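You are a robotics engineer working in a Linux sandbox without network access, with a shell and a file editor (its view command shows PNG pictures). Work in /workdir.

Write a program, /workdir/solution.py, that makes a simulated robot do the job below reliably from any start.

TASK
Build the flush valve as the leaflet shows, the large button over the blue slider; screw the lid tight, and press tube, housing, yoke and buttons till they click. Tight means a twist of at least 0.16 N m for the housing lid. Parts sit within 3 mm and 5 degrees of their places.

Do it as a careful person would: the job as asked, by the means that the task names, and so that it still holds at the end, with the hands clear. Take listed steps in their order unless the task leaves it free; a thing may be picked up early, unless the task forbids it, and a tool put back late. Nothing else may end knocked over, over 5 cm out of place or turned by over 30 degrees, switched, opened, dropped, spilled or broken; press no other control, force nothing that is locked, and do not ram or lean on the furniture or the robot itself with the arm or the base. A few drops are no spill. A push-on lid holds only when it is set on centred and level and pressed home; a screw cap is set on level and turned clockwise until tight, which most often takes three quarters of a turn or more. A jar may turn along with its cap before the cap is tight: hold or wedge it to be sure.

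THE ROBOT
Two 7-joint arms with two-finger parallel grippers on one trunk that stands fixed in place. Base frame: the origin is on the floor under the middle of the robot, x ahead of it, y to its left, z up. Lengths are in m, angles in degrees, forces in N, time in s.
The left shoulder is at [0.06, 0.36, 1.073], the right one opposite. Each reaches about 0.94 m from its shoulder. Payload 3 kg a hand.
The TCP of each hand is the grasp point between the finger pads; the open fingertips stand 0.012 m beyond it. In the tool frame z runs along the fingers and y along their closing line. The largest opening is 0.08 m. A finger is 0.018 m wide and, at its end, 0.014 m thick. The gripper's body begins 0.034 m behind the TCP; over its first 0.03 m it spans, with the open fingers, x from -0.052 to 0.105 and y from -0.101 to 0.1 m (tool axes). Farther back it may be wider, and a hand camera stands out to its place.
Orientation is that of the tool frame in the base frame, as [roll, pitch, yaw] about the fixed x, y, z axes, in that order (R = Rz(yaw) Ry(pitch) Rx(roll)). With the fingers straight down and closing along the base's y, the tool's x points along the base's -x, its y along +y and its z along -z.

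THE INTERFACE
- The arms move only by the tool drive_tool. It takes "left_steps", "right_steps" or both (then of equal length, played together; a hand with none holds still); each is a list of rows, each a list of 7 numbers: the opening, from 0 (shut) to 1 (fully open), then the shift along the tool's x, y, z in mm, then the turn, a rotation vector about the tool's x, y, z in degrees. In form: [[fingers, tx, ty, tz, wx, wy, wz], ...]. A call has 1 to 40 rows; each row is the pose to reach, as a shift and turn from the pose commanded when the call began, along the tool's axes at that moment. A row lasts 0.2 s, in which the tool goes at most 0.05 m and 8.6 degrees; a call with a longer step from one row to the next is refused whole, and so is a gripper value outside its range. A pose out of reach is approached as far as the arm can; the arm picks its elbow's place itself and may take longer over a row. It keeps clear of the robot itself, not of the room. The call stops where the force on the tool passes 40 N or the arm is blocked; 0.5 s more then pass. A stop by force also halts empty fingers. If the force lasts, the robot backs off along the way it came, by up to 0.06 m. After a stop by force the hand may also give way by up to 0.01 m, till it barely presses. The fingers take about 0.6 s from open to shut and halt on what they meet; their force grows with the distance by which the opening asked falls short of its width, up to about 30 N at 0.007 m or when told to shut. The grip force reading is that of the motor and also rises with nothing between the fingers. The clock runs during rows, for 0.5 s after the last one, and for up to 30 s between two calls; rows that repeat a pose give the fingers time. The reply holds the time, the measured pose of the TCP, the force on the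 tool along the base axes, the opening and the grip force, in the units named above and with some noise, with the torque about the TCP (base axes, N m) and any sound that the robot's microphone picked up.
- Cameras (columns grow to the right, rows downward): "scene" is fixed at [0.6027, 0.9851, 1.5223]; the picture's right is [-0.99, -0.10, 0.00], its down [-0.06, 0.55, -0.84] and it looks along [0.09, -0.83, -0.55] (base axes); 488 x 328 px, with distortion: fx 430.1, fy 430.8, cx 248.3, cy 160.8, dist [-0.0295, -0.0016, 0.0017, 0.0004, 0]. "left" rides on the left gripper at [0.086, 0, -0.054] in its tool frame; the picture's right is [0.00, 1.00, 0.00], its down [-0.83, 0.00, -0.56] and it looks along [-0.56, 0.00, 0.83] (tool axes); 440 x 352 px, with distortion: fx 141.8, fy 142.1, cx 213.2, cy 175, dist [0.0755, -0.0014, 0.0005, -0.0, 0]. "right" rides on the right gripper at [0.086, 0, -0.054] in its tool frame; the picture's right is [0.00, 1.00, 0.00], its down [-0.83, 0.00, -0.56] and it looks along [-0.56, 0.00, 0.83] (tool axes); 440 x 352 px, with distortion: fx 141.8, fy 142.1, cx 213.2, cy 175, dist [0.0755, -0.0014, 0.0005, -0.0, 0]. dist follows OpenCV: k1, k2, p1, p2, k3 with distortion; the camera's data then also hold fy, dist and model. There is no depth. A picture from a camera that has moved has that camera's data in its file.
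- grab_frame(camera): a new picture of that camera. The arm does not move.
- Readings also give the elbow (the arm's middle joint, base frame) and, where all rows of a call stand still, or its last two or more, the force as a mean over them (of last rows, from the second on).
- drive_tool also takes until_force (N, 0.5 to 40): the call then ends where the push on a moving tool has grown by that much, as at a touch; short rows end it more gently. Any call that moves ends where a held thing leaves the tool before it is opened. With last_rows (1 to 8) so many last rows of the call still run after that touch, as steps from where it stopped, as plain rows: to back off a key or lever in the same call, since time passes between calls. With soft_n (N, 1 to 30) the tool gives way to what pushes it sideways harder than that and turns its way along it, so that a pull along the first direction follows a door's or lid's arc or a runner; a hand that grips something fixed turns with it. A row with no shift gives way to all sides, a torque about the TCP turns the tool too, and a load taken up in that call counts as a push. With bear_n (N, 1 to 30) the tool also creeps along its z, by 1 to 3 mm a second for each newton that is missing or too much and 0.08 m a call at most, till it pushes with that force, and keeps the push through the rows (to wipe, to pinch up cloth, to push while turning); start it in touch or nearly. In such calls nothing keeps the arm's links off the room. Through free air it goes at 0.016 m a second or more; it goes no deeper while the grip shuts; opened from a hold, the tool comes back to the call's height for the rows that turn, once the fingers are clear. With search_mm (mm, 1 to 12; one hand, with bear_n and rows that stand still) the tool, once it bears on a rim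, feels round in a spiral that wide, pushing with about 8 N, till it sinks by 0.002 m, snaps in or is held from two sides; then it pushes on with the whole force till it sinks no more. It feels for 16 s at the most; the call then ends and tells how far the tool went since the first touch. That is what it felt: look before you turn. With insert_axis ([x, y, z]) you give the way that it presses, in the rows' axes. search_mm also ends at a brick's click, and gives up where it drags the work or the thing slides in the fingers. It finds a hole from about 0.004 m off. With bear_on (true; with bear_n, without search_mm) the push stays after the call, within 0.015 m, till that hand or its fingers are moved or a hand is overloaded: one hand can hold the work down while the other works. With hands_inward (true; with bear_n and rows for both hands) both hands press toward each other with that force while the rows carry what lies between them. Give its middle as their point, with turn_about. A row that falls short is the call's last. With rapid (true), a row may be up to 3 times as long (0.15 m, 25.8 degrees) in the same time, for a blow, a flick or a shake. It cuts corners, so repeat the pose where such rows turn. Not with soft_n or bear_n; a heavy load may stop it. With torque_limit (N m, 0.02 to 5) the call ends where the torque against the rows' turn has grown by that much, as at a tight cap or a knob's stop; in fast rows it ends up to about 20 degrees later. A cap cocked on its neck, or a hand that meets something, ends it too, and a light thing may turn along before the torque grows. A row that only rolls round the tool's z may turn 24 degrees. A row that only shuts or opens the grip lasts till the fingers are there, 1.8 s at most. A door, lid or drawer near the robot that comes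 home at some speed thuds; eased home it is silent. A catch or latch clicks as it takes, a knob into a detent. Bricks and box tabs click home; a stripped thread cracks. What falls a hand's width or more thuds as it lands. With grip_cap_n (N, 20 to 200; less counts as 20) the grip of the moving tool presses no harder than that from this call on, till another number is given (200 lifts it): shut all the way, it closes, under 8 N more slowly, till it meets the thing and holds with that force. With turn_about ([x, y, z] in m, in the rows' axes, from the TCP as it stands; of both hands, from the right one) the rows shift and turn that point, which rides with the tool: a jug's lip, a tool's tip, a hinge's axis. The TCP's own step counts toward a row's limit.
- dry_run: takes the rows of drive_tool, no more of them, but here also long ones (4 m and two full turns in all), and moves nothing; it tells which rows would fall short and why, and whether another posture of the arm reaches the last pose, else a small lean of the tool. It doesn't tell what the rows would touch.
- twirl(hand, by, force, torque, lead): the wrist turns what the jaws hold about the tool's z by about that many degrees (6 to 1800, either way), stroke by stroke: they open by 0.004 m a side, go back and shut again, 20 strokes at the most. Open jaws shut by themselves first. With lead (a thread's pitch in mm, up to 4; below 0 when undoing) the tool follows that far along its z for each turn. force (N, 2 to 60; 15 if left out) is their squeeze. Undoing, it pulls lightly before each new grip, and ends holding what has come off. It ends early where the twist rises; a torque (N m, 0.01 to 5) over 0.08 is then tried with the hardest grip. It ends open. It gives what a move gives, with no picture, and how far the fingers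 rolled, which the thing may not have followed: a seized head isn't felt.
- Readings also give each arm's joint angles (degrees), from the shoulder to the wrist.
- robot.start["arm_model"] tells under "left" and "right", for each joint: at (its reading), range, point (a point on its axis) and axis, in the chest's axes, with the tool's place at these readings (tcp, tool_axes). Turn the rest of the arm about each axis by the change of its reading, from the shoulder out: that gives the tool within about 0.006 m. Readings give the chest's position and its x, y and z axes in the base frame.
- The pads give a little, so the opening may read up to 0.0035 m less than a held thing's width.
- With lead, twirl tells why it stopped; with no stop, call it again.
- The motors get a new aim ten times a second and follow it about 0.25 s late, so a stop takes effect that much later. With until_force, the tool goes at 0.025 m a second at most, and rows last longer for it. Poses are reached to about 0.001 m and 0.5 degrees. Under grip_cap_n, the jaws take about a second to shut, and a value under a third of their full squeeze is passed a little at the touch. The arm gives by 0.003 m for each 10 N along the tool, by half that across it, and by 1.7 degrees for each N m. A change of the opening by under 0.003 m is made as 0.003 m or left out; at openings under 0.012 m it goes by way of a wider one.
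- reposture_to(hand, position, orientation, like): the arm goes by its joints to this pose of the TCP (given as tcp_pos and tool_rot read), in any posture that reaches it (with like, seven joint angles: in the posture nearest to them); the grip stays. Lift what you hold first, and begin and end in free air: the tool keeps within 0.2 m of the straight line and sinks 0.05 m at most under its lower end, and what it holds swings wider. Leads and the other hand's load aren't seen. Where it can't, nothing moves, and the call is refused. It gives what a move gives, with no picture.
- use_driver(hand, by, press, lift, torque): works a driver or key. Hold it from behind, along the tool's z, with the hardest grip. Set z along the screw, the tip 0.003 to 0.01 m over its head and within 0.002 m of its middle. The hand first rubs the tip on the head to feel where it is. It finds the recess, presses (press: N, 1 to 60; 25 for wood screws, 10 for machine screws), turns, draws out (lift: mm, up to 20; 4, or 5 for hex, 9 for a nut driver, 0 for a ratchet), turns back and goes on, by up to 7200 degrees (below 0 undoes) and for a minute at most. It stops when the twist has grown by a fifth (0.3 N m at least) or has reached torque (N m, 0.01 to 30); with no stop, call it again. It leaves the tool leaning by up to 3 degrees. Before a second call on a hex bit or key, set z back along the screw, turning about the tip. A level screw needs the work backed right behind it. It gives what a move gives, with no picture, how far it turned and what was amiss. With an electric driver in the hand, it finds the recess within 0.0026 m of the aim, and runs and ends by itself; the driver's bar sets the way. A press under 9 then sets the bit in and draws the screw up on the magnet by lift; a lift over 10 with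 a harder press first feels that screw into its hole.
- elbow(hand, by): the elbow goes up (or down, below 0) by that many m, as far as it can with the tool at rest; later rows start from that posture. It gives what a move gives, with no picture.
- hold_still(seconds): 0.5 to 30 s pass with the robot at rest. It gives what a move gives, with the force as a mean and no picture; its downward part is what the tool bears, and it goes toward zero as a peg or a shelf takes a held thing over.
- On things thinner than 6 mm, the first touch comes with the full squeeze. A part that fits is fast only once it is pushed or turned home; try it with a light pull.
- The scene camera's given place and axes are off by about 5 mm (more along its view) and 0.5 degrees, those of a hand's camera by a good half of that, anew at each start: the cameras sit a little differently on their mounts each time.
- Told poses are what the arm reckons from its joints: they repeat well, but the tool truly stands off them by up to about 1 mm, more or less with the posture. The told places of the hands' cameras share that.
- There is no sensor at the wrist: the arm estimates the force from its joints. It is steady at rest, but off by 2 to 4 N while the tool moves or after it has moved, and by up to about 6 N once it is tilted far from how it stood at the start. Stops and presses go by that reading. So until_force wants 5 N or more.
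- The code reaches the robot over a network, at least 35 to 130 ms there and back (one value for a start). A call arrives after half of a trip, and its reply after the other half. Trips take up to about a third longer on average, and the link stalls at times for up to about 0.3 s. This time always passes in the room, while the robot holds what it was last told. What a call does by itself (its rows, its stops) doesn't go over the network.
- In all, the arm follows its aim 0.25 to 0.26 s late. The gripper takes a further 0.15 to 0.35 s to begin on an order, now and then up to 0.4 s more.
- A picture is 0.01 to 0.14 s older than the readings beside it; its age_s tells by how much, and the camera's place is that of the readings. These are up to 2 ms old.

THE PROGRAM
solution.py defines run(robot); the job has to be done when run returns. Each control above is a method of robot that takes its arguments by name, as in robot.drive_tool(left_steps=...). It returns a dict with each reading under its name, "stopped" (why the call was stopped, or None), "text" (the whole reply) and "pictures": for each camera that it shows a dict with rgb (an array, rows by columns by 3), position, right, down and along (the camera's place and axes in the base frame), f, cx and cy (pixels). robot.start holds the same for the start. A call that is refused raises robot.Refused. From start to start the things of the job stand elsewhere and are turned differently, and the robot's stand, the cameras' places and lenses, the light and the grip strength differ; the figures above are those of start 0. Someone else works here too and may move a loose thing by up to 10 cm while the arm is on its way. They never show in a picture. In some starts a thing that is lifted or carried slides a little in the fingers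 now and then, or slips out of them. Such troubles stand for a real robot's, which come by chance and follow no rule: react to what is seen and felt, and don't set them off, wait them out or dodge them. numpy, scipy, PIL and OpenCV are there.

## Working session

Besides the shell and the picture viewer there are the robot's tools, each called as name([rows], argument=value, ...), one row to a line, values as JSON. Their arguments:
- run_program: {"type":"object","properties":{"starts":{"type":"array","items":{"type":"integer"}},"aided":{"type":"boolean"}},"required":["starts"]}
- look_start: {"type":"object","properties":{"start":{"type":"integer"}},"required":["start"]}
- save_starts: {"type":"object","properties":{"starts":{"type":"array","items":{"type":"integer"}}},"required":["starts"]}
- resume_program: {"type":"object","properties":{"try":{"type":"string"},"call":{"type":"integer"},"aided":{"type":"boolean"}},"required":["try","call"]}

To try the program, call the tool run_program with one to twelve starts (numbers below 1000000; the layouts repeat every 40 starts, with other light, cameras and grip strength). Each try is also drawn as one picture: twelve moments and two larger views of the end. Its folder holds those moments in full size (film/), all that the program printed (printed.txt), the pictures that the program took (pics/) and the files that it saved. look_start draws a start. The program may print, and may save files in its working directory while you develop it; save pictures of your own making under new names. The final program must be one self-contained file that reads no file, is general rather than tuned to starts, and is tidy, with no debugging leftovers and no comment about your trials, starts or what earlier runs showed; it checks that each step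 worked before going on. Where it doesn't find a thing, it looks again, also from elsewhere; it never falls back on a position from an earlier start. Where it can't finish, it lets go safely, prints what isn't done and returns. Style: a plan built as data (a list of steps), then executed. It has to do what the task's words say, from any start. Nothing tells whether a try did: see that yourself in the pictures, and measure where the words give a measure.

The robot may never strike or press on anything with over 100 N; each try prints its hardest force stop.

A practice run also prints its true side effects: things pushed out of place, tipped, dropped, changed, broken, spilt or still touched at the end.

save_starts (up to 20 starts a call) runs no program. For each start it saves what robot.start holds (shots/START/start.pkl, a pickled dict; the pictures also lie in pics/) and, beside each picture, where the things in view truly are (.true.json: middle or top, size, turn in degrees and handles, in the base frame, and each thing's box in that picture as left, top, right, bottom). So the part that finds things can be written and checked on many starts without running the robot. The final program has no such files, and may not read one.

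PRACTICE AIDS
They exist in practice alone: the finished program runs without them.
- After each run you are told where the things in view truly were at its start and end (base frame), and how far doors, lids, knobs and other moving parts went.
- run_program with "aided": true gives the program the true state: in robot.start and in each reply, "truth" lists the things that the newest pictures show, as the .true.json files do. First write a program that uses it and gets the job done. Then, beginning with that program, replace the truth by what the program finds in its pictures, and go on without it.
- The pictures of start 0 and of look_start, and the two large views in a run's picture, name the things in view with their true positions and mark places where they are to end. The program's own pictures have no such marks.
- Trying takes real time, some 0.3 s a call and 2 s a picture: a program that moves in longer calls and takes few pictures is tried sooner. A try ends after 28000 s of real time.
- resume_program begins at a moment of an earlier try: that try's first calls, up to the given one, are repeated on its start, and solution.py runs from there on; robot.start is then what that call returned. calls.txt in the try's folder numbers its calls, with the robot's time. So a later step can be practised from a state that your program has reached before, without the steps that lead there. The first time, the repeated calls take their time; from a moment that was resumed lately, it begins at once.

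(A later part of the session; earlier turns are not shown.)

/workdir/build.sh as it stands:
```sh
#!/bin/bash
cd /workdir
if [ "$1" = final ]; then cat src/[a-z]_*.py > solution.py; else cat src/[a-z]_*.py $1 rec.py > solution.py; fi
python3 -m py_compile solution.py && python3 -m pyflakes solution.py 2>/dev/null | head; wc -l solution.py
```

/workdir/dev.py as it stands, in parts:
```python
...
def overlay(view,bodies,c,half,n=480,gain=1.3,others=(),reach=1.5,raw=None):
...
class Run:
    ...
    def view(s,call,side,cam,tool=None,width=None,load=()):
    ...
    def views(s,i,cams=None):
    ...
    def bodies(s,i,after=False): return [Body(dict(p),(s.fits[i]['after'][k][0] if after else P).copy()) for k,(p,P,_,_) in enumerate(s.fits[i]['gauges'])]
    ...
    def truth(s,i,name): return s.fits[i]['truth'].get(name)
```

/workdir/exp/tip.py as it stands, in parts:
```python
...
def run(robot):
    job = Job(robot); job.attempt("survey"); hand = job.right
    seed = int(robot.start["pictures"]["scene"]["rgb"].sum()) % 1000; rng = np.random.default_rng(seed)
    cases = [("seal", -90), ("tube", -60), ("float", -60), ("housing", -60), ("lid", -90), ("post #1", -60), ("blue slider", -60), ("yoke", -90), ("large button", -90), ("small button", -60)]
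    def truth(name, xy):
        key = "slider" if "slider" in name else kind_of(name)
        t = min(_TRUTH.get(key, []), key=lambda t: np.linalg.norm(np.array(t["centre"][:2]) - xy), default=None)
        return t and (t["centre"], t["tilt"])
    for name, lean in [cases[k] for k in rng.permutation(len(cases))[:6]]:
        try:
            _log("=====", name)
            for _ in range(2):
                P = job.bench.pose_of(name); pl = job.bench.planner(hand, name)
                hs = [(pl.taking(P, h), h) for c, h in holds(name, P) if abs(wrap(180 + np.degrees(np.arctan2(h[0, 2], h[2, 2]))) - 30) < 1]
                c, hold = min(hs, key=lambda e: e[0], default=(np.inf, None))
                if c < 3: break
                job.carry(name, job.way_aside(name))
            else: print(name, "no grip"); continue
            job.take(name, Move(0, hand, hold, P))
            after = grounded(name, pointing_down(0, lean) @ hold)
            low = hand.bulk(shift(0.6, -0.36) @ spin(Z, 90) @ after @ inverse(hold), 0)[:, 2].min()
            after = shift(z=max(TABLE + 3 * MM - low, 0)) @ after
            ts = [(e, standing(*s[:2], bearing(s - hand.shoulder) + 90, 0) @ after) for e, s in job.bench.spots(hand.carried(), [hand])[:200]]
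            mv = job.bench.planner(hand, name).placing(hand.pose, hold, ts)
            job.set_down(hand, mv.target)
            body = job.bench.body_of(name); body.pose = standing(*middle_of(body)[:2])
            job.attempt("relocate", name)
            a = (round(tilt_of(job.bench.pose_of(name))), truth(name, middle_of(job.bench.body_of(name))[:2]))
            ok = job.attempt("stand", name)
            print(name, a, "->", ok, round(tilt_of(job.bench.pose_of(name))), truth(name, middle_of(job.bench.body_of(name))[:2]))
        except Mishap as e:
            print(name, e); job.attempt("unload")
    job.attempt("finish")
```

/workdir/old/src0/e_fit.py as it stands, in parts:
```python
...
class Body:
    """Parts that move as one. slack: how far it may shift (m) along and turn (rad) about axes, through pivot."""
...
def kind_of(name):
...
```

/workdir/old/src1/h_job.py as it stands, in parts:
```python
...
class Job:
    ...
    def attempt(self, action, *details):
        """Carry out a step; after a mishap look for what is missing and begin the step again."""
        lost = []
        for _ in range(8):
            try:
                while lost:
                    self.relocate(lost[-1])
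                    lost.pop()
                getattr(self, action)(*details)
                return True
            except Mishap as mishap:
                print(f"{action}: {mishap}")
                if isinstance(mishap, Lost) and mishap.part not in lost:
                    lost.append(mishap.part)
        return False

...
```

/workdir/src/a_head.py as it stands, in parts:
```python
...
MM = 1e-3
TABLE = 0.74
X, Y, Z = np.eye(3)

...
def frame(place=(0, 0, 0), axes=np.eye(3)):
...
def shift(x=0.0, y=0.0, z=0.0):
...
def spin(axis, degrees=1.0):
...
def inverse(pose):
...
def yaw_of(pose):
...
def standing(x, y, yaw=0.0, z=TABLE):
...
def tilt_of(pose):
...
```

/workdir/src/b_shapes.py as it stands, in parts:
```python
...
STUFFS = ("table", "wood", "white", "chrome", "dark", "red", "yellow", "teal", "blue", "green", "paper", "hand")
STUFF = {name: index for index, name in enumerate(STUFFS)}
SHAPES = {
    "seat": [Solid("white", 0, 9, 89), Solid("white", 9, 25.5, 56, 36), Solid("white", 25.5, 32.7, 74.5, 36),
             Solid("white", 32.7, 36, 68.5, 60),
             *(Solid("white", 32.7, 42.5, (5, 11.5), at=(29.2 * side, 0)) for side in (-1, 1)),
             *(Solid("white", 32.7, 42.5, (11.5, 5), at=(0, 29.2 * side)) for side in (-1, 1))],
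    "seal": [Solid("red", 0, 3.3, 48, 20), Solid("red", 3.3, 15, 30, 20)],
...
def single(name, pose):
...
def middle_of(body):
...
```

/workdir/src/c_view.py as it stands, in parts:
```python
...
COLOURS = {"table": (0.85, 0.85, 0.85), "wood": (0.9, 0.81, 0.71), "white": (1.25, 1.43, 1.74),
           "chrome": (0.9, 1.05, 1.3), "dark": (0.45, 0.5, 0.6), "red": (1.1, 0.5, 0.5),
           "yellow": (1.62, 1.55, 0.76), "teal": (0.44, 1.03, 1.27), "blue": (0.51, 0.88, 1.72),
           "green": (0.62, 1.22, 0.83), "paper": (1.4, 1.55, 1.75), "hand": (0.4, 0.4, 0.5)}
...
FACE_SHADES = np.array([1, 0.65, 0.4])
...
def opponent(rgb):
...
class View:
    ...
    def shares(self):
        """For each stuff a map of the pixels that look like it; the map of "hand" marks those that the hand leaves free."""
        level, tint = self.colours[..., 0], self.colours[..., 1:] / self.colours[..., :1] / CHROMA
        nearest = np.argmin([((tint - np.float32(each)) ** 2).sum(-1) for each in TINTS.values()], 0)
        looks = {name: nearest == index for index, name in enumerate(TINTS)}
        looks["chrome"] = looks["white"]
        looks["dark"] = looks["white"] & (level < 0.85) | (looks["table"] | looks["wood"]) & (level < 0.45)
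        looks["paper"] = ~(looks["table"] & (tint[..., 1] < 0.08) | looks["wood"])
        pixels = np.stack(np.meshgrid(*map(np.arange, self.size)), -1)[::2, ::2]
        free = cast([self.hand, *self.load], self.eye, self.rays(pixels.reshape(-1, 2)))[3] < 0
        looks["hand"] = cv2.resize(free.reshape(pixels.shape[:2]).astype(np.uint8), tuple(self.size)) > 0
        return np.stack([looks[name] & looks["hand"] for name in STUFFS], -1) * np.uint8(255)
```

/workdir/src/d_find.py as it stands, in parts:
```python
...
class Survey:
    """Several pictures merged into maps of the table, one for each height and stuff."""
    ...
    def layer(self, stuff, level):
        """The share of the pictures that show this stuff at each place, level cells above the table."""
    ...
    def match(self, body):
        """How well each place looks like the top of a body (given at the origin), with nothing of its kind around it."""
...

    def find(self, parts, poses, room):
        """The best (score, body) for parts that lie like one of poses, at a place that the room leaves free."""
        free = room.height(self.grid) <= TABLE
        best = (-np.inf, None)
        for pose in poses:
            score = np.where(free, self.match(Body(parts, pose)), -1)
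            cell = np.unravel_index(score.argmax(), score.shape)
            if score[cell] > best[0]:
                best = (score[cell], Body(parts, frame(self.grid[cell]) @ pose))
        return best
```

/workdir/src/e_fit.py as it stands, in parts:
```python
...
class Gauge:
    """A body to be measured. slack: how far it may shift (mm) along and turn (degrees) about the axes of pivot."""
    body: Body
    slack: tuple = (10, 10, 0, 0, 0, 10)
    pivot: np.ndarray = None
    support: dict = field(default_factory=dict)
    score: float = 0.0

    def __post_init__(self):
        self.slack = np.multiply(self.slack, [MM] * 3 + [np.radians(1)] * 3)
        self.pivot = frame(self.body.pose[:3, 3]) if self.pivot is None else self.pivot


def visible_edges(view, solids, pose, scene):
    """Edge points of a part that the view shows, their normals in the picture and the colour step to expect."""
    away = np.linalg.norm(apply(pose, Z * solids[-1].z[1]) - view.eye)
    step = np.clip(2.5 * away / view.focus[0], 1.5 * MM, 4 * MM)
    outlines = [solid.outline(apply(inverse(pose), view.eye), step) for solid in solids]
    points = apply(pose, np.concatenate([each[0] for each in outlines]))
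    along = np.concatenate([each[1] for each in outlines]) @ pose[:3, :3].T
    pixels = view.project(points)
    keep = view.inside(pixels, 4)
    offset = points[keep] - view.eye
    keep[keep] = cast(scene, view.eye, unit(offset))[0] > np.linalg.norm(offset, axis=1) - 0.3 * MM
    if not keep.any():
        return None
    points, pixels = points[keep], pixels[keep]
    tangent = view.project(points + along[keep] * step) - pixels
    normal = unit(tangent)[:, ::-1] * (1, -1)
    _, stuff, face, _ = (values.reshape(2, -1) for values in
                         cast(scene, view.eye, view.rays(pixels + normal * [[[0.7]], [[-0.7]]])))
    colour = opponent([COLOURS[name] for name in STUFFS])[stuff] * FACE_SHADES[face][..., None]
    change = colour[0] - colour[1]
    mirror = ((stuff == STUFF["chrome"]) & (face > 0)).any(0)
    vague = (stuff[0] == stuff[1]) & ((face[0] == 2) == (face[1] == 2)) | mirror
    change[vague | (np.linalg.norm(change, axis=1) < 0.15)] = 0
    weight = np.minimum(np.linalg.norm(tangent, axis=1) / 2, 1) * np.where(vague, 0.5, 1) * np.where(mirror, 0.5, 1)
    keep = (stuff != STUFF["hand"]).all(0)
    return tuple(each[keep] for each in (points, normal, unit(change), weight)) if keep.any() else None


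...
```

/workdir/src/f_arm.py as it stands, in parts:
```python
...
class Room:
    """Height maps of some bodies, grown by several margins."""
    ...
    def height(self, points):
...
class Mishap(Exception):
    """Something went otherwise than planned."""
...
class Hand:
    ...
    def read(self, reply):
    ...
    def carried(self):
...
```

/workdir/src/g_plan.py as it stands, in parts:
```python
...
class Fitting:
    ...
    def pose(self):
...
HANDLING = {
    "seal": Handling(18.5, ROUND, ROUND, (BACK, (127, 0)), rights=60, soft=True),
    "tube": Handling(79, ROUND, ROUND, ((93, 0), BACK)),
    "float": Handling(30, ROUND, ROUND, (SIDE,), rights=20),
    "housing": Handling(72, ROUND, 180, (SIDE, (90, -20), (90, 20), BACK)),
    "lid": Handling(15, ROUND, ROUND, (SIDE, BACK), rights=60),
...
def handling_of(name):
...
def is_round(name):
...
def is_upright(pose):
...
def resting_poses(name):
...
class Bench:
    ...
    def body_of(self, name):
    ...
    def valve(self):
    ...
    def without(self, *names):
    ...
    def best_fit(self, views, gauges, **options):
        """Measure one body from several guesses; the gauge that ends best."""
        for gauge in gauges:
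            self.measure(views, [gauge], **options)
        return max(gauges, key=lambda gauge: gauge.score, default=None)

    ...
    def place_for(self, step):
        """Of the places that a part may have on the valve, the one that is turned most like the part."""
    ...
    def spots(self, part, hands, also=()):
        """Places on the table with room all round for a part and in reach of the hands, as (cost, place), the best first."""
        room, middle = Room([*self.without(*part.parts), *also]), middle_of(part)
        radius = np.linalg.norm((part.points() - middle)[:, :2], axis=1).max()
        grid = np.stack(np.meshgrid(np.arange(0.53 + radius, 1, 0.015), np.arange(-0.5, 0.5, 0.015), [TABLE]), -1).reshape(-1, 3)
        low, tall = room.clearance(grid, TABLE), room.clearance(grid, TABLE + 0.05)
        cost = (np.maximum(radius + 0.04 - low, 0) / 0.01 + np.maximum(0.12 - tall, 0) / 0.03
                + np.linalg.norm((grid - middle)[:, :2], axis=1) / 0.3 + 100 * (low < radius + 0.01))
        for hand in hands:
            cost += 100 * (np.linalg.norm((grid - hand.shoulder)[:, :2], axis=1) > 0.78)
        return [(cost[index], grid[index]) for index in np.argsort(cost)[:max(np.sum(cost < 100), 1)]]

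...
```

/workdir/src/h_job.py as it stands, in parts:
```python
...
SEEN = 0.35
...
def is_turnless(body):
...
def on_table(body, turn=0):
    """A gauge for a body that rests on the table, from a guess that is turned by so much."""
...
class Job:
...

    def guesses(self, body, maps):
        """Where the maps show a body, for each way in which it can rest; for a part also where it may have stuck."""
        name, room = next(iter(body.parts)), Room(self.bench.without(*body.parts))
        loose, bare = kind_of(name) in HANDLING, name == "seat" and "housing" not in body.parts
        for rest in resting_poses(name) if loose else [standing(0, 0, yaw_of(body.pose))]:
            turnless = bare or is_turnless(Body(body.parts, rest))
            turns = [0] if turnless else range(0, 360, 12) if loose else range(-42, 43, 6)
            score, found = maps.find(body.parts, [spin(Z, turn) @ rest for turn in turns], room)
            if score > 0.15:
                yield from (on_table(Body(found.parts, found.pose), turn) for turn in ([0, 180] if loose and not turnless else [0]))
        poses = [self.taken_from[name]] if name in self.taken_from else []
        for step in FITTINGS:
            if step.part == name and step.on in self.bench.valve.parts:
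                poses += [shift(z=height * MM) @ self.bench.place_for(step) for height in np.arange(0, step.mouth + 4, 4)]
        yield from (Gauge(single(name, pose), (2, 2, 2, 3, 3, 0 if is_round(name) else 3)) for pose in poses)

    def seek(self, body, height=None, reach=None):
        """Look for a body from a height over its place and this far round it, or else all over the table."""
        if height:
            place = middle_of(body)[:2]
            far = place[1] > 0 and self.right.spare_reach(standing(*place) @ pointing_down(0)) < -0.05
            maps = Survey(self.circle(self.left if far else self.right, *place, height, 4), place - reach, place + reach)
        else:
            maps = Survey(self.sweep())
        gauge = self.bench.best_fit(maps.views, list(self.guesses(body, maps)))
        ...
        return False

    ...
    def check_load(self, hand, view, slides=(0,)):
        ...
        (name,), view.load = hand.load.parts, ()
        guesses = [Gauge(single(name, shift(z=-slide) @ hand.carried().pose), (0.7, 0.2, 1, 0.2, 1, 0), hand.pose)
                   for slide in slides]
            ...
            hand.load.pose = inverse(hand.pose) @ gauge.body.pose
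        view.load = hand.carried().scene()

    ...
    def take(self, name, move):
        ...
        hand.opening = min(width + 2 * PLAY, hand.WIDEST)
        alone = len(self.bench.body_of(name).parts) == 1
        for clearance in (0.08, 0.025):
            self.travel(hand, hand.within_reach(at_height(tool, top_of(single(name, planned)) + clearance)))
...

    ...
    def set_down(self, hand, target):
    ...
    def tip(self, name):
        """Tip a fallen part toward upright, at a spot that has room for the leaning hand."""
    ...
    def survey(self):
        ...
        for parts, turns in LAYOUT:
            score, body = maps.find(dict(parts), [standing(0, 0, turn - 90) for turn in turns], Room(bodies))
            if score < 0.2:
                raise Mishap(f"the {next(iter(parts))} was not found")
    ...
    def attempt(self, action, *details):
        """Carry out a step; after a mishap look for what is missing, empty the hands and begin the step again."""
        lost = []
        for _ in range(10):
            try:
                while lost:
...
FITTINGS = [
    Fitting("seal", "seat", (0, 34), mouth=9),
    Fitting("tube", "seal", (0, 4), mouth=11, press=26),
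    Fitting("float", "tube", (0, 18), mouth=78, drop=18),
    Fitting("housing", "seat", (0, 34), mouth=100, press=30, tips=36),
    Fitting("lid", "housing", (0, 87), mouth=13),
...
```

View /workdir/tmp/a.png

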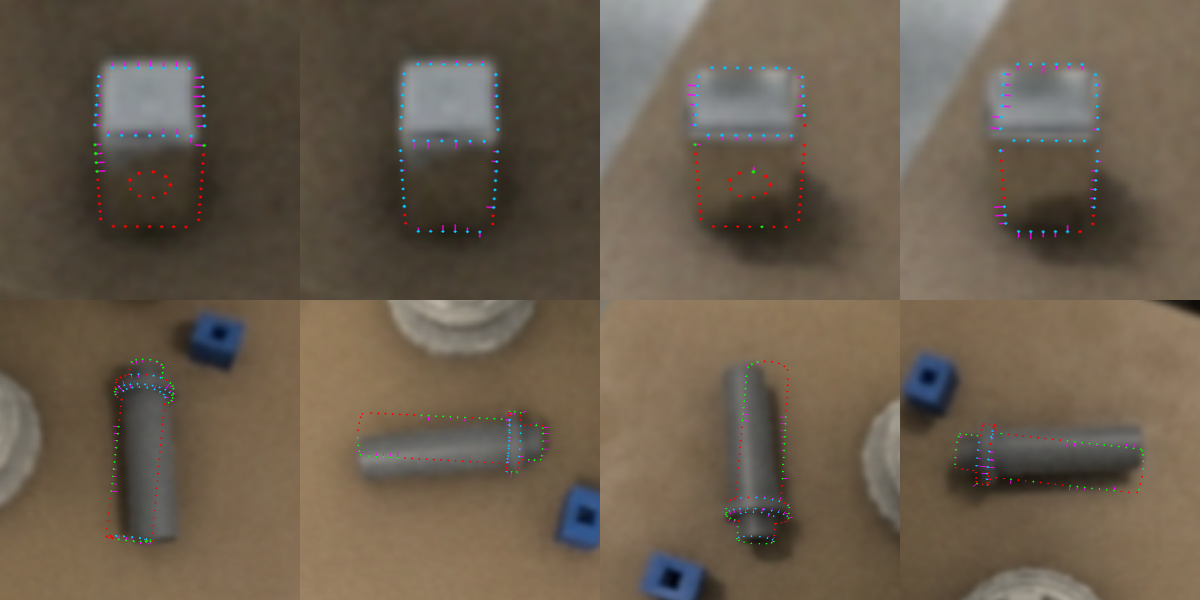

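```bash
cd /workdir && python3 - <<'EOF'
p='/workdir/src/d_find.py'; s=open(p).read()
old=s[s.index('    def find(self'):]
new='''    def find(self, parts, poses, room):
        """The (score, body) pairs for parts that lie like one of poses, at places that the room leaves free; the best first."""
        scores = np.array([self.match(Body(parts, pose)) for pose in poses])
        best = np.where(room.height(self.grid) <= TABLE, scores.max(0), -1)
        while best.max() > 0.1:
            cell = np.unravel_index(best.argmax(), best.shape)
            yield best[cell], Body(parts, frame(self.grid[cell]) @ poses[scores[(..., *cell)].argmax()])
            best[np.linalg.norm(self.grid - self.grid[cell], axis=-1) < 0.02] = -1
'''
s=s.replace(old,new); open(p,'w').write(s)

p='/workdir/src/e_fit.py'; s=open(p).read()
s=s.replace('''    """A body to be measured. slack: how far it may shift (mm) along and turn (degrees) about the axes of pivot."""''',
'''    """A body to be measured. slack: how far it may shift (mm) along and turn (degrees) about the axes of pivot.

    Among several guesses, an unlikely one has to score higher by its handicap."""''')
s=s.replace('''    pivot: np.ndarray = None
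''','''    pivot: np.ndarray = None
    handicap: float = 0.0
''')
s=s.replace('''    mirror = ((stuff == STUFF["chrome"]) & (face > 0)).any(0)
''','''    dotted = np.isin(stuff, (STUFF["blue"], STUFF["green"])).any(0)
    mirror = ((stuff == STUFF["chrome"]) & ((face > 0) | (abs(pose[2, 2]) < 0.7))).any(0) & ~dotted
''')
open(p,'w').write(s)

p='/workdir/src/g_plan.py'; s=open(p).read()
s=s.replace("return max(gauges, key=lambda gauge: gauge.score, default=None)","return max(gauges, key=lambda gauge: gauge.score - gauge.handicap, default=None)")
open(p,'w').write(s)

p='/workdir/src/h_job.py'; s=open(p).read()
old=s[s.index('    def guesses(self'):s.index('    def seek(self')]
new='''    def guesses(self, body, maps):
        """Gauges for where the maps show a body, in each way that it can rest, and for where a part may have stuck."""
        name, room = next(iter(body.parts)), Room(self.bench.without(*body.parts))
        loose, bare = kind_of(name) in HANDLING, name == "seat" and "housing" not in body.parts
        for rest in resting_poses(name) if loose else [standing(0, 0, yaw_of(body.pose))]:
            turnless = bare or is_turnless(Body(body.parts, rest))
            turns = [0] if turnless else range(0, 360, 12) if loose else range(-42, 43, 6)
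            peaks = itertools.islice(maps.find(body.parts, [spin(Z, turn) @ rest for turn in turns], room), 3)
            turns = (0, -12, 12, 90, 168, 180, 192, 270) if loose and not turnless else [0]
            starts = [on_table(Body(found.parts, found.pose), turn) for _, found in peaks for turn in turns]
            best = self.bench.best_fit(maps.views, starts, reaches=(5, 3, 2, 1.5))
            if best:
                yield on_table(best.body)
            if best and loose:
                yield Gauge(single(name, best.body.pose), (5, 5, 4, 8, 8, 8), frame(middle_of(best.body)), handicap=0.12)
        yield on_table(Body(body.parts, body.pose))
        poses = [self.taken_from[name]] if name in self.taken_from else []
        for step in FITTINGS:
            if step.part == name and step.on in self.bench.valve.parts:
                poses += [shift(z=height * MM) @ self.bench.place_for(step) for height in np.arange(0, step.mouth + 4, 4)]
        yield from (Gauge(single(name, pose), (2, 2, 2, 3, 3, 0 if is_round(name) else 3)) for pose in poses)

'''
s=s.replace(old,new)
old=s[s.index('        guesses = [Gauge(single(name, shift(z=-slide)'):s.index('        view.load = hand.carried()')]
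new='''        guesses = [Gauge(single(name, shift(z=-slide) @ hand.carried().pose), (0.7, 0.2, 1, 0.2, 1, 0), hand.pose,
                         handicap=0.05 * bool(slide)) for slide in slides]
        gauge = self.bench.best_fit([view], guesses, reaches=(3, 2, 1.5, 1.5))
        if gauge.score > SEEN and (gauge.handicap or not handling_of(name).soft):
            hand.load.pose = inverse(hand.pose) @ gauge.body.pose
'''
s=s.replace(old,new)
s=s.replace('''        alone = len(self.bench.body_of(name).parts) == 1
''','''        alone = len(self.bench.body_of(name).parts) == 1 and is_upright(planned)
''')
s=s.replace('''            score, body = maps.find(dict(parts), [standing(0, 0, turn - 90) for turn in turns], Room(bodies))
''','''            score, body = next(maps.find(dict(parts), [standing(0, 0, turn - 90) for turn in turns], Room(bodies)), (0, None))
''')
open(p,'w').write(s)
EOF
cat > t12.py <<'EOF'
from dev import *
import time,sys
np.set_printoptions(linewidth=200,precision=3,suppress=True)
def test(run,i,name,tname,guess,reach):
    r=Run(run)
    class R: start=dict(r.rec['start'],pictures={s:json.load(open(r.dir+f'/pics/000_{s}.json')) for s in ('left','right')})
    job=Job(R); kinds={id(v):k for k,v in SHAPES.items()}
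    job.bench.bodies=[single(k if k not in ('post',) else f'post #{n+5}',P) for n,(k,P) in enumerate(r.fits[i]['others'])]
    body=single(name,standing(*guess)); job.bench.bodies.append(body)
    vs=r.views(i); t=time.time(); g=np.array(guess)
    maps=Survey(vs,g-reach,g+reach) if reach else Survey(vs)
    gs=list(job.guesses(body,maps)); b=job.bench.best_fit(vs,gs)
    tr=min(r.truth(i,tname),key=lambda t:np.linalg.norm(middle_of(b.body)-t['centre']))
    print(run,i,name,len(vs),'score %.2f'%b.score,'h',b.handicap,[int(100*x.score) for x in gs],'mid',middle_of(b.body),'yaw %.0f tilt %.0f'%(yaw_of(b.body.pose),tilt_of(b.body.pose)),'true',tr['centre'],tr['yaw'],tr['tilt'],'%.0fs'%(time.time()-t))
if __name__=='__main__':
    test('024_start1',83,'tube','tube',(0.63,-0.08),0.2)
    test('024_start1',90,'tube','tube',(0.63,-0.08),0)
    test('024_start1',94,'tube','tube',(0.63,-0.08),0.2)
    test('024_start0',77,'post #1','post',(0.6,0.05),0.2)
    test('024_start0',84,'post #1','post',(0.6,0.05),0)
    test('024_start0',49,'post #1','post',(0.6,-0.2),0.2)
    test('024_start0',212,'small button','small button',(0.55,-0.2),0.2)
    test('024_start0',215,'small button','small button',(0.55,-0.2),0.09)
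    test('024_start0',272,'lid','lid',(0.57,0.08),0.2)
    test('024_start0',280,'lid','lid',(0.57,0.08),0.09)
EOF
python3 t12.py
```

```text
024_start1 83 tube 4 score 0.28 h 0.0 [28, 27, 13, 12, 9, 11, 23] mid [ 0.653 -0.14   0.788] yaw 0 tilt 0 true [0.637, -0.111, 0.754] 15.0 93 3s
024_start1 90 tube 12 score 0.37 h 0.0 [26, 33, 36, 37, 9, 9, 15] mid [ 0.643 -0.109  0.754] yaw -164 tilt 93 true [0.637, -0.111, 0.754] 15.0 93 13s
024_start1 94 tube 4 score 0.35 h 0.0 [27, 28, 34, 39, 7, 8, 21] mid [ 0.643 -0.109  0.754] yaw -162 tilt 93 true [0.637, -0.111, 0.754] 15.0 93 4s
024_start0 77 post #1 4 score 0.97 h 0.0 [96, 96, 13, 18, 3] mid [0.57  0.085 0.78 ] yaw -48 tilt 0 true [0.571, 0.085, 0.78] 131.0 180 3s
024_start0 84 post #1 12 score 0.36 h 0.0 [29, 30, 36, 41, 7] mid [ 0.655 -0.453  0.744] yaw 38 tilt 90 true [0.778, -0.329, 0.788] -108.0 0 7s
024_start0 49 post #1 4 score 0.80 h 0.0 [13, 14, 79, 71, 2] mid [ 0.58  -0.202  0.744] yaw -162 tilt 90 true [0.581, -0.202, 0.744] -156.0 90 3s
024_start0 212 small button 4 score 0.68 h 0.0 [32, 18, 67, 65, 53, 47, 52, 67, 26] mid [ 0.548 -0.201  0.754] yaw -163 tilt 90 true [0.548, -0.201, 0.754] 19.0 90 6s
024_start0 215 small button 4 score 0.77 h 0.0 [76, 80, 31, 60, 24, 23, 20] mid [ 0.547 -0.201  0.754] yaw -162 tilt 90 true [0.548, -0.201, 0.754] 19.0 90 4s
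024_start0 272 lid 4 score 0.84 h 0.12 [66, 73, 31, 25, 59, 83, 66] mid [0.574 0.084 0.753] yaw -1 tilt 168 true [0.576, 0.084, 0.753] -34.0 169 3s
024_start0 280 lid 4 score 0.82 h 0.12 [30, 43, 15, 21, 30, 81, 27] mid [0.575 0.084 0.753] yaw -1 tilt 169 true [0.576, 0.084, 0.753] -34.0 169 4s
```

```bash
cd /workdir && cat > t11.py <<'EOF'
from t12 import *
ims=[]
def show(run,i,name,guess,reach,half):
    r=Run(run)
    class R: start=dict(r.rec['start'],pictures={s:json.load(open(r.dir+f'/pics/000_{s}.json')) for s in ('left','right')})
    job=Job(R)
    job.bench.bodies=[single(k if k not in ('post',) else f'post #{n+5}',P) for n,(k,P) in enumerate(r.fits[i]['others'])]
    body=single(name,standing(*guess)); job.bench.bodies.append(body)
    vs=r.views(i); g=np.array(guess); maps=Survey(vs,g-reach,g+reach)
    b=job.bench.best_fit(vs,list(job.guesses(body,maps)))
    for v in vs: ims.append(np.array(overlay(v,[b.body],middle_of(b.body),half,n=300)))
    return maps
m=show('024_start1',94,'tube',(0.63,-0.08),0.2,0.07)
show('024_start0',215,'small button',(0.55,-0.2),0.09,0.035)
for st,l in (('dark',12),('white',12),('table',12),('wood',12)): ims.append(cv2.resize(np.uint8(m.layer(STUFF[st],l)*255),(300,300))[...,None].repeat(3,2))
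Image.fromarray(np.vstack([np.hstack(ims[k:k+4]) for k in (0,4,8)])).save('tmp/a.png')
EOF
python3 t11.py
```

```text
(no output)
```

View /workdir/tmp/a.png

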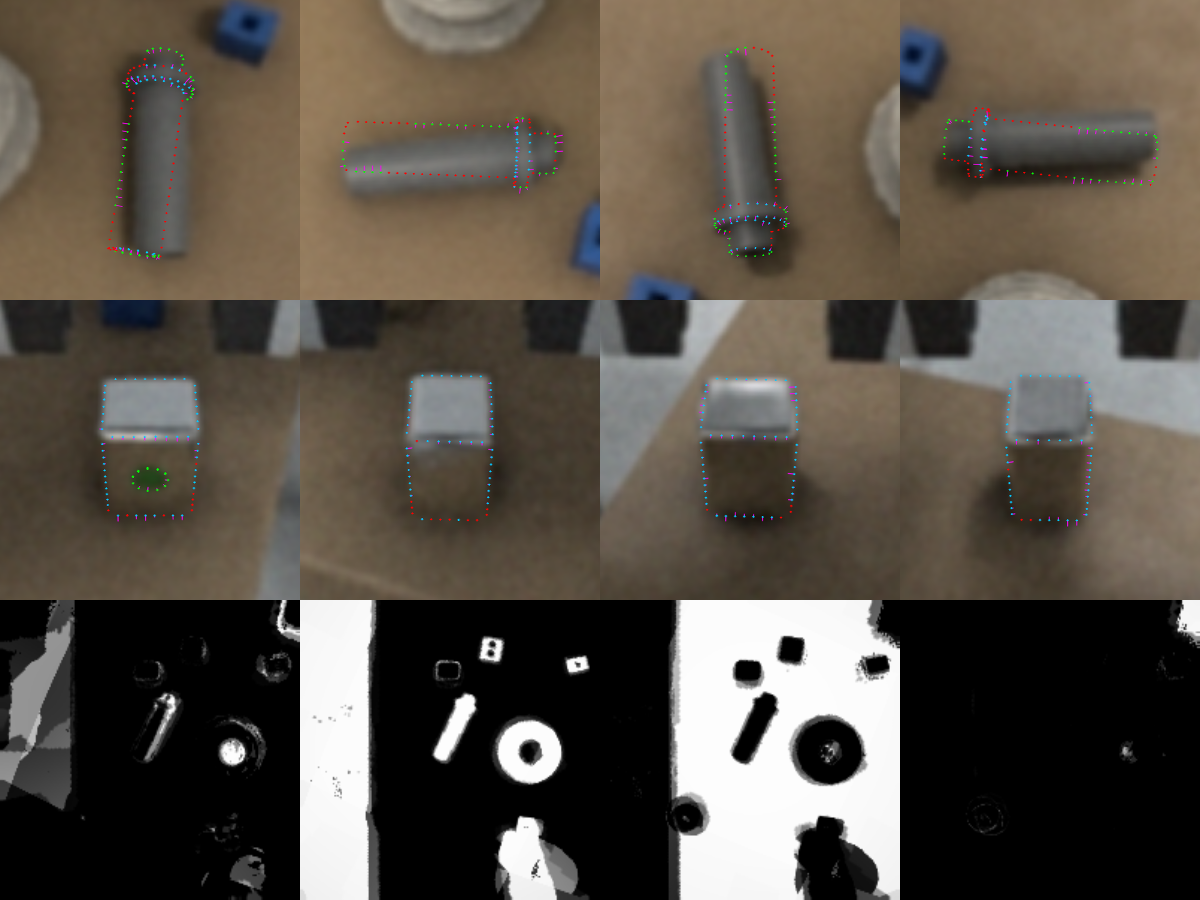

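```bash
cd /workdir && python3 - <<'EOF'
p='/workdir/src/e_fit.py'; s=open(p).read()
s=s.replace('''    colour = opponent([COLOURS[name] for name in STUFFS])[stuff] * FACE_SHADES[face][..., None]
''','''    # The shading of a part that lies on its side is not known, so there the tint has to tell.
    tipped = abs(pose[2, 2]) < 0.7
    colour = opponent([COLOURS[name] for name in STUFFS])[stuff] * ((0.15, 1, 1) if tipped else FACE_SHADES[face][..., None])
''')
s=s.replace("((face > 0) | (abs(pose[2, 2]) < 0.7))","((face > 0) | tipped)")
open(p,'w').write(s)
p='/workdir/src/c_view.py'; s=open(p).read()
s=s.replace('looks["white"] & (level < 0.85)','looks["white"] & (level < 1.25)')
open(p,'w').write(s)
EOF
python3 t12.py
```

```text
024_start1 83 tube 4 score 0.88 h 0.0 [28, 27, 88, 89, 9, 11, 23] mid [ 0.637 -0.111  0.754] yaw -154 tilt 93 true [0.637, -0.111, 0.754] 15.0 93 3s
024_start1 90 tube 12 score 0.77 h 0.0 [27, 36, 76, 77, 16, 19, 15] mid [ 0.637 -0.111  0.754] yaw -154 tilt 93 true [0.637, -0.111, 0.754] 15.0 93 11s
024_start1 94 tube 4 score 0.84 h 0.0 [27, 28, 84, 85, 10, 12, 21] mid [ 0.637 -0.111  0.754] yaw -154 tilt 93 true [0.637, -0.111, 0.754] 15.0 93 3s
024_start0 77 post #1 4 score 0.37 h 0.0 [13, 14, 36, 12, 3] mid [ 0.511 -0.127  0.744] yaw 180 tilt 90 true [0.571, 0.085, 0.78] 131.0 180 2s
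024_start0 84 post #1 12 score 0.81 h 0.0 [80, 80, 48, 49, 7] mid [0.571 0.085 0.78 ] yaw 141 tilt 0 true [0.571, 0.085, 0.78] 131.0 180 6s
024_start0 49 post #1 4 score 0.74 h 0.0 [28, 29, 73, 73, 2] mid [ 0.582 -0.204  0.744] yaw 17 tilt 90 true [0.581, -0.202, 0.744] -156.0 90 3s
024_start0 212 small button 4 score 0.72 h 0.0 [32, 18, 72, 71, 53, 47, 52, 67, 26] mid [ 0.548 -0.201  0.754] yaw 19 tilt 90 true [0.548, -0.201, 0.754] 19.0 90 5s
024_start0 215 small button 4 score 0.75 h 0.0 [75, 78, 28, 39, 24, 23, 20] mid [ 0.547 -0.201  0.754] yaw -162 tilt 90 true [0.548, -0.201, 0.754] 19.0 90 4s
024_start0 272 lid 4 score 0.84 h 0.12 [66, 73, 36, 27, 59, 83, 66] mid [0.574 0.084 0.753] yaw -1 tilt 168 true [0.576, 0.084, 0.753] -34.0 169 3s
024_start0 280 lid 4 score 0.82 h 0.12 [30, 43, 25, 25, 30, 81, 27] mid [0.575 0.084 0.753] yaw -1 tilt 169 true [0.576, 0.084, 0.753] -34.0 169 3s
```

```bash
cd /workdir && cat > t13.py <<'EOF'
from dev import *
ims=[]
for run in ['022_start53','022_start54','022_start55','022_start56','022_start57','022_start58','022_start59','022_start60','024_start0','024_start1','024_start2','021_start45']:
    r=Run(run); vs=r.views(0); m=Survey(vs,(0.4,-0.8),(1.2,0.7))
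    t=m.layer(STUFF['table'],0)
    print(run,[ (y,round(float(m.grid[0,np.argmax(t[int((y+0.8)/0.002)]>0.5),0]),3)) for y in (-0.55,-0.3,0,0.3)])
    ims.append(cv2.resize(np.uint8(t*255),(200,375)))
Image.fromarray(np.vstack([np.hstack(ims[:6]),np.hstack(ims[6:])])).save('tmp/a.png')
EOF
python3 t13.py
```

```text
022_start53 [(-0.55, 0.518), (-0.3, 0.52), (0, 0.52), (0.3, 0.524)]
022_start54 [(-0.55, 0.526), (-0.3, 0.52), (0, 0.522), (0.3, 0.524)]
022_start55 [(-0.55, 0.528), (-0.3, 0.524), (0, 0.524), (0.3, 0.522)]
022_start56 [(-0.55, 0.522), (-0.3, 0.518), (0, 0.52), (0.3, 0.524)]
022_start57 [(-0.55, 0.524), (-0.3, 0.524), (0, 0.522), (0.3, 0.524)]
022_start58 [(-0.55, 0.524), (-0.3, 0.524), (0, 0.522), (0.3, 0.524)]
022_start59 [(-0.55, 0.522), (-0.3, 0.52), (0, 0.522), (0.3, 0.522)]
022_start60 [(-0.55, 0.516), (-0.3, 0.52), (0, 0.524), (0.3, 0.526)]
024_start0 [(-0.55, 0.53), (-0.3, 0.522), (0, 0.52), (0.3, 0.524)]
024_start1 [(-0.55, 0.516), (-0.3, 0.526), (0, 0.522), (0.3, 0.518)]
024_start2 [(-0.55, 0.522), (-0.3, 0.522), (0, 0.522), (0.3, 0.522)]
021_start45 [(-0.55, 0.526), (-0.3, 0.52), (0, 0.522), (0.3, 0.524)]
```

View /workdir/tmp/a.png

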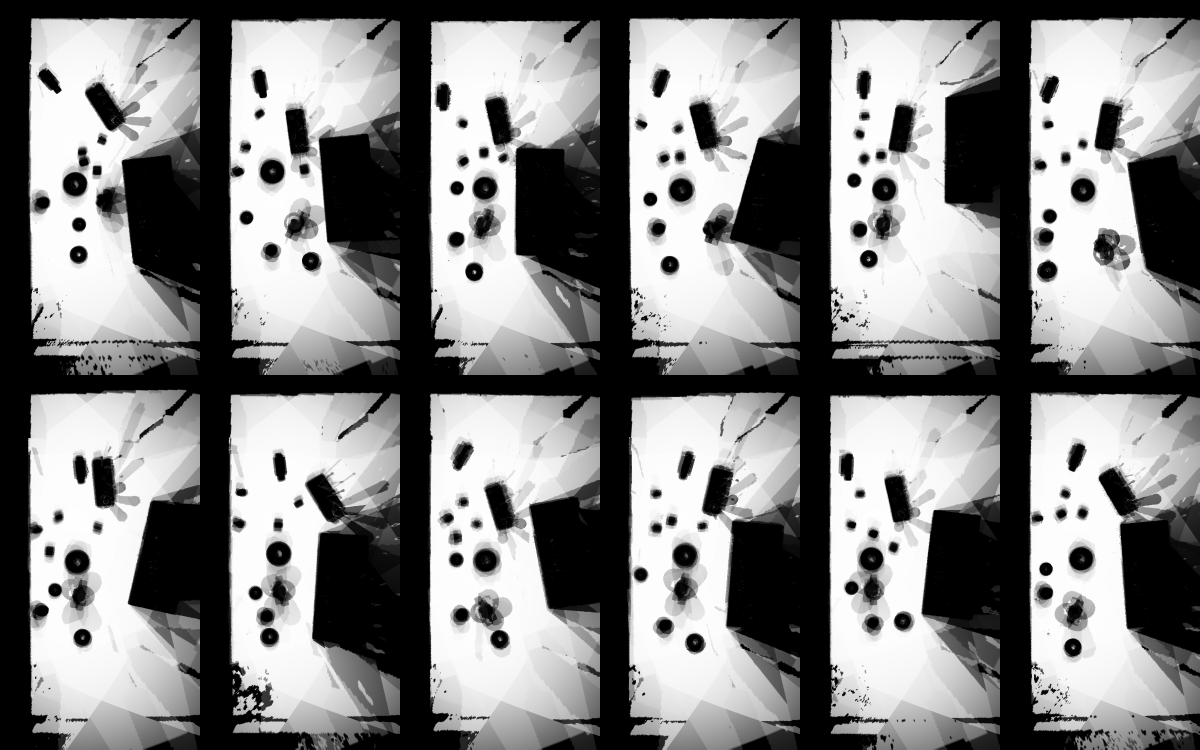

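```bash
cd /workdir && python3 - <<'EOF'
p='/workdir/src/a_head.py'; s=open(p).read()
s=s.replace("TABLE = 0.74\n","TABLE, FRONT = 0.74, 0.52     # the table's height, and the x of its front edge\n"); open(p,'w').write(s)
p='/workdir/src/d_find.py'; s=open(p).read()
s=s.replace("np.where(room.height(self.grid) <= TABLE, scores.max(0), -1)","np.where((room.height(self.grid) <= TABLE) & (self.grid[..., 0] > FRONT + 0.01), scores.max(0), -1)"); open(p,'w').write(s)
p='/workdir/src/g_plan.py'; s=open(p).read()
s=s.replace('''        grid = np.stack(np.meshgrid(np.arange(0.53 + radius, 1, 0.015), np.arange(-0.5, 0.5, 0.015), [TABLE]), -1).reshape(-1, 3)
''','''        grid = np.stack(np.meshgrid(np.arange(FRONT + 0.01 + radius, 1, 0.015), np.arange(-0.5, 0.5, 0.015), [TABLE]), -1)
        grid = grid.reshape(-1, 3)
''')
s=s.replace('''                + np.linalg.norm((grid - middle)[:, :2], axis=1) / 0.3 + 100 * (low < radius + 0.01))''',
'''                + np.linalg.norm((grid - middle)[:, :2], axis=1) / 0.3 + 100 * (low < radius + 0.01))
        if not is_upright(part.pose):
            cost += np.maximum(FRONT + 0.1 - grid[:, 0], 0) / 0.015''')
open(p,'w').write(s)
p='/workdir/exp/tip.py'; s=open(p).read()
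s=s.replace('''            for _ in range(2):
''','''            job.attempt("relocate", name)
            for _ in range(2):
''')
s=s.replace('''job.bench.spots(hand.carried(), [hand])[:200]]''','''job.bench.spots(hand.carried(), [hand]) if s[0] > 0.6][:300]''')
s=s.replace('''            job.set_down(hand, mv.target)''','''            if not mv: raise Mishap("no spot")
            job.set_down(hand, mv.target)''')
s=s.replace('''[cases[k] for k in rng.permutation(len(cases))[:6]]''','''[cases[k] for k in rng.permutation([1,3,7,8,9])]''')
open(p,'w').write(s)
p='/workdir/src/h_job.py'; s=open(p).read()
s=s.replace('''        for _ in range(10):
            try:''','''        for _ in range(8):
            try:''')
open(p,'w').write(s)
EOF
python3 t12.py | grep post; ./build.sh exp/tip.py; grep -n -B12 -A3 "slipped" runs/024_start2/trace.txt | cut -c1-200
```

```text
024_start0 77 post #1 4 score 0.13 h 0.0 [13, 14, 0, 16, 3] mid [ 0.686 -0.012  0.78 ] yaw 95 tilt 0 true [0.571, 0.085, 0.78] 131.0 180 3s
024_start0 84 post #1 12 score 0.81 h 0.0 [80, 80, 48, 49, 7] mid [0.571 0.085 0.78 ] yaw 141 tilt 0 true [0.571, 0.085, 0.78] 131.0 180 7s
024_start0 49 post #1 4 score 0.74 h 0.0 [28, 29, 73, 73, 2] mid [ 0.582 -0.204  0.744] yaw 17 tilt 90 true [0.581, -0.202, 0.744] -156.0 90 3s
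1625 solution.py
86-   #78 t158 r n1 {'hand': 'right', 'by': 0.15} p[0.555, -0.0202, 0.7834] F[-0.7, 0.1, -0.1] Tz0.09 w0.0554 q38,-11,16,42,18  
87-   #79 t164 r n30  p[0.5542, -0.0198, 0.8352] F[0.1, -0.3, 0.9] Tz0.09 w0.0616 q39,38,11,40,-109  
88-  fit25 v80x1 seal at[0.5527, -0.0194, 0.7551] -70.2 t180 moved[-1.6, 0.4, 0.0][0.0, 0.0, 0.0] sc0.83 err[-1.3, 0.6, -0.4] yaw-30 tilt180 
89-   #81 t166 r n8  p[0.5528, -0.0194, 0.7801] F[-0.2, -0.7, 1.9] Tz0.11 w0.0616 q46,35,8,36,-109  
90-  fit26 v82x1 seal at[0.5526, -0.0191, 0.7551] -70.2 t180 moved[-0.0, 0.3, 0.0][0.0, 0.0, 0.0] sc0.79 err[-1.4, 0.9, -0.4] yaw-30 tilt180 
91-   #83 t168 r n3  p[0.5527, -0.0194, 0.7802] F[-0.2, -0.7, 2.0] Tz0.12 w0.0616 q46,35,8,36,-109  
92-   #84 t170 r n6 {'until_force': 8} p[0.5529, -0.0189, 0.7567] F[-0.2, -0.8, 2.2] Tz0.13 w0.0616 q49,34,7,34,-110  
93-   #85 t171 r n1  p[0.5529, -0.0191, 0.7568] F[-0.3, -0.4, 2.3] Tz0.14 w0.0429 q49,34,8,34,-110  
94-  fit27 v86x1 seal at[0.5528, -0.019, 0.7554] -70.1 t180 moved[0.0, 0.0, 0.3][-0.0, -0.1, 0.0] sc0.42 err[-1.2, 1.1, -0.1] yaw-30 tilt180 
95-   #87 t173 r n6  p[0.5526, -0.0194, 0.7869] F[-1.2, -1.3, 0.5] Tz0.04 w0.0433 q44,35,10,36,-111  
96-SET_DOWN   cpu26
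97-   #88 t174 r n26  p[0.5521, -0.0182, 0.8174] F[-1.9, 1.0, -0.2] Tz0.13 w0.0429 q32,20,-6,27,-89  S 6 the held thing left the tool; the commanded pose is now 
98:!!MISHAP the seal has slipped out of the fingers
99-RELOCATE seal cpu26
100-SETTLE  cpu26
101-   #89 t176 r n1  p[0.5522, -0.0185, 0.8172] F[-0.2, 0.2, 0.6] Tz0.1 w0.055 q32,20,-6,27,-89  
```

run_program(starts=[0,1,3], aided=true)

```text
start 0: the program ran to its end; ended at 1594 s after 627 calls; force stops 0; side effects: none; picture: runs/025_start0/film.png
truly, at the start (base frame, m): valve seat middle [0.743, -0.057, 0.761], turned -54.0 degrees; valve seal middle [0.625, -0.062, 0.748], turned -127.0 degrees; ring float middle [0.646, 0.159, 0.757], turned -105.0 degrees; guide post middle [0.794, -0.278, 0.788], turned -108.0 degrees; level slider middle [0.595, -0.227, 0.752], turned -128.0 degrees; guide post middle [0.778, -0.329, 0.788], turned -108.0 degrees; level slider middle [0.653, -0.292, 0.752], turned -91.0 degrees; lift tube middle [0.813, -0.219, 0.804], turned -108.0 degrees; valve housing middle [0.742, 0.144, 0.785], turned -115.0 degrees; housing lid middle [0.792, 0.253, 0.748], turned -102.0 degrees; button yoke middle [0.653, -0.469, 0.752], turned -60.0 degrees; large push button middle [0.628, -0.152, 0.749], turned -97.0 degrees; small push button middle [0.707, -0.205, 0.749], turned -74.0 degrees; post stand middle [0.795, -0.274, 0.754], turned -108.0 degrees
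truly, at the end (base frame, m): valve seat middle [0.743, -0.057, 0.761], turned -54.0 degrees; valve seal middle [0.625, -0.062, 0.748], turned -127.0 degrees; ring float middle [0.646, 0.159, 0.757], turned -105.0 degrees; guide post middle [0.794, -0.278, 0.788], turned -108.0 degrees; level slider middle [0.595, -0.227, 0.752], turned -128.0 degrees; guide post middle [0.778, -0.329, 0.788], turned -108.0 degrees; level slider middle [0.653, -0.292, 0.752], turned -91.0 degrees; lift tube middle [0.595, 0.054, 0.788], turned -109.0 degrees; valve housing middle [0.697, -0.193, 0.784], turned 103.0 degrees; housing lid middle [0.792, 0.253, 0.748], turned -102.0 degrees; button yoke middle [0.653, -0.469, 0.752], turned -60.0 degrees; large push button middle [0.629, -0.156, 0.749], turned -96.0 degrees; small push button middle [0.788, -0.498, 0.749], turned 79.0 degrees; post stand middle [0.795, -0.274, 0.754], turned -108.0 degrees
yoke the yoke has moved
large button no grip
small button (90, ([0.698, -0.231, 0.75], 90)) -> True 0 ([0.788, -0.498, 0.749], 0)
tube (93, ([0.606, 0.084, 0.754], 93)) -> True 0 ([0.595, 0.054, 0.788], 0)
relocate: the housing was not found
relocate: the housing was not found
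relocate: the housing was not found
relocate: the housing was not found
relocate: the housing was not found
relocate: the housing was not found
relocate: the housing was not found
relocate: the housing was not found
housing (0, ([0.697, -0.193, 0.784], 119)) -> True 0 ([0.697, -0.193, 0.784], 119)

start 1: the program ran to its end; ended at 930 s after 402 calls; force stops 0; side effects: none; picture: runs/025_start1/film.png
truly, at the start (base frame, m): valve seat middle [0.738, -0.079, 0.761], turned -62.0 degrees; valve seal middle [0.563, 0.0, 0.748], turned -96.0 degrees; ring float middle [0.66, 0.199, 0.757], turned -116.0 degrees; guide post middle [0.861, -0.338, 0.788], turned -77.0 degrees; level slider middle [0.627, -0.188, 0.752], turned -86.0 degrees; guide post middle [0.873, -0.391, 0.788], turned -77.0 degrees; level slider middle [0.628, -0.325, 0.752], turned -100.0 degrees; lift tube middle [0.847, -0.278, 0.804], turned -77.0 degrees; valve housing middle [0.725, 0.058, 0.785], turned -81.0 degrees; housing lid middle [0.773, 0.263, 0.748], turned -123.0 degrees; button yoke middle [0.743, -0.435, 0.752], turned -74.0 degrees; large push button middle [0.687, -0.217, 0.749], turned -80.0 degrees; small push button middle [0.805, -0.197, 0.749], turned -101.0 degrees; post stand middle [0.86, -0.334, 0.754], turned -77.0 degrees
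truly, at the end (base frame, m): valve seat middle [0.738, -0.079, 0.761], turned -62.0 degrees; valve seal middle [0.563, 0.0, 0.748], turned -96.0 degrees; ring float middle [0.66, 0.199, 0.757], turned -116.0 degrees; guide post middle [0.861, -0.338, 0.788], turned -77.0 degrees; level slider middle [0.627, -0.188, 0.752], turned -86.0 degrees; guide post middle [0.873, -0.391, 0.788], turned -77.0 degrees; level slider middle [0.628, -0.325, 0.752], turned -100.0 degrees; lift tube middle [0.625, -0.456, 0.788], turned -121.0 degrees; valve housing middle [0.645, 0.085, 0.785], turned -131.0 degrees; housing lid middle [0.773, 0.263, 0.748], turned -123.0 degrees; button yoke middle [0.743, -0.435, 0.752], turned -74.0 degrees; large push button middle [0.701, -0.216, 0.749], turned -81.0 degrees; small push button middle [0.591, -0.121, 0.749], turned 113.0 degrees; post stand middle [0.86, -0.334, 0.754], turned -77.0 degrees
housing (90, ([0.669, 0.051, 0.769], 90)) -> True 0 ([0.645, 0.085, 0.785], 0)
tube (93, ([0.651, -0.441, 0.754], 93)) -> True 0 ([0.625, -0.456, 0.788], 0)
large button no grip
yoke the yoke has moved
stand: the small button has slipped out of the fingers
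small button (90, ([0.638, -0.111, 0.75], 90)) -> True 0 ([0.591, -0.121, 0.749], 0)

start 3: the program ran to its end; ended at 1574 s after 639 calls; force stops 0; side effects: none; picture: runs/025_start3/film.png
truly, at the start (base frame, m): valve seat middle [0.71, -0.077, 0.761], turned -68.0 degrees; valve seal middle [0.589, -0.027, 0.748], turned -61.0 degrees; ring float middle [0.623, 0.17, 0.757], turned -81.0 degrees; guide post middle [0.798, -0.247, 0.788], turned -78.0 degrees; level slider middle [0.657, -0.203, 0.752], turned -104.0 degrees; guide post middle [0.809, -0.3, 0.788], turned -78.0 degrees; level slider middle [0.661, -0.253, 0.752], turned -72.0 degrees; lift tube middle [0.785, -0.186, 0.804], turned -78.0 degrees; valve housing middle [0.789, 0.064, 0.785], turned -96.0 degrees; housing lid middle [0.814, 0.214, 0.748], turned -74.0 degrees; button yoke middle [0.74, -0.403, 0.752], turned -122.0 degrees; large push button middle [0.714, -0.195, 0.749], turned -90.0 degrees; small push button middle [0.662, -0.298, 0.749], turned -99.0 degrees; post stand middle [0.797, -0.243, 0.754], turned -78.0 degrees
truly, at the end (base frame, m): valve seat middle [0.71, -0.077, 0.761], turned -68.0 degrees; valve seal middle [0.589, -0.027, 0.748], turned -61.0 degrees; ring float middle [0.623, 0.17, 0.757], turned -81.0 degrees; guide post middle [0.798, -0.247, 0.788], turned -78.0 degrees; level slider middle [0.657, -0.203, 0.752], turned -104.0 degrees; guide post middle [0.809, -0.3, 0.788], turned -78.0 degrees; level slider middle [0.661, -0.253, 0.752], turned -72.0 degrees; lift tube middle [0.624, -0.485, 0.788], turned -113.0 degrees; valve housing middle [0.613, -0.357, 0.784], turned 88.0 degrees; housing lid middle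 [0.814, 0.214, 0.748], turned -74.0 degrees; button yoke middle [0.745, -0.426, 0.752], turned -135.0 degrees; large push button middle [0.639, 0.04, 0.749], turned -104.0 degrees; small push button middle [0.798, -0.487, 0.749], turned 172.0 degrees
tube (93, ([0.607, -0.412, 0.754], 93)) -> True 0 ([0.624, -0.485, 0.788], 0)
yoke no spot
large button no grip
relocate: the housing was not found
relocate: the housing was not found
relocate: the housing was not found
relocate: the housing was not found
relocate: the housing was not found
relocate: the housing was not found
relocate: the housing was not found
relocate: the housing was not found
housing (0, ([0.613, -0.357, 0.784], 119)) -> True 0 ([0.613, -0.357, 0.784], 119)
small button (90, ([0.607, -0.23, 0.754], 90)) -> True 0 ([0.798, -0.487, 0.749], 0)
```

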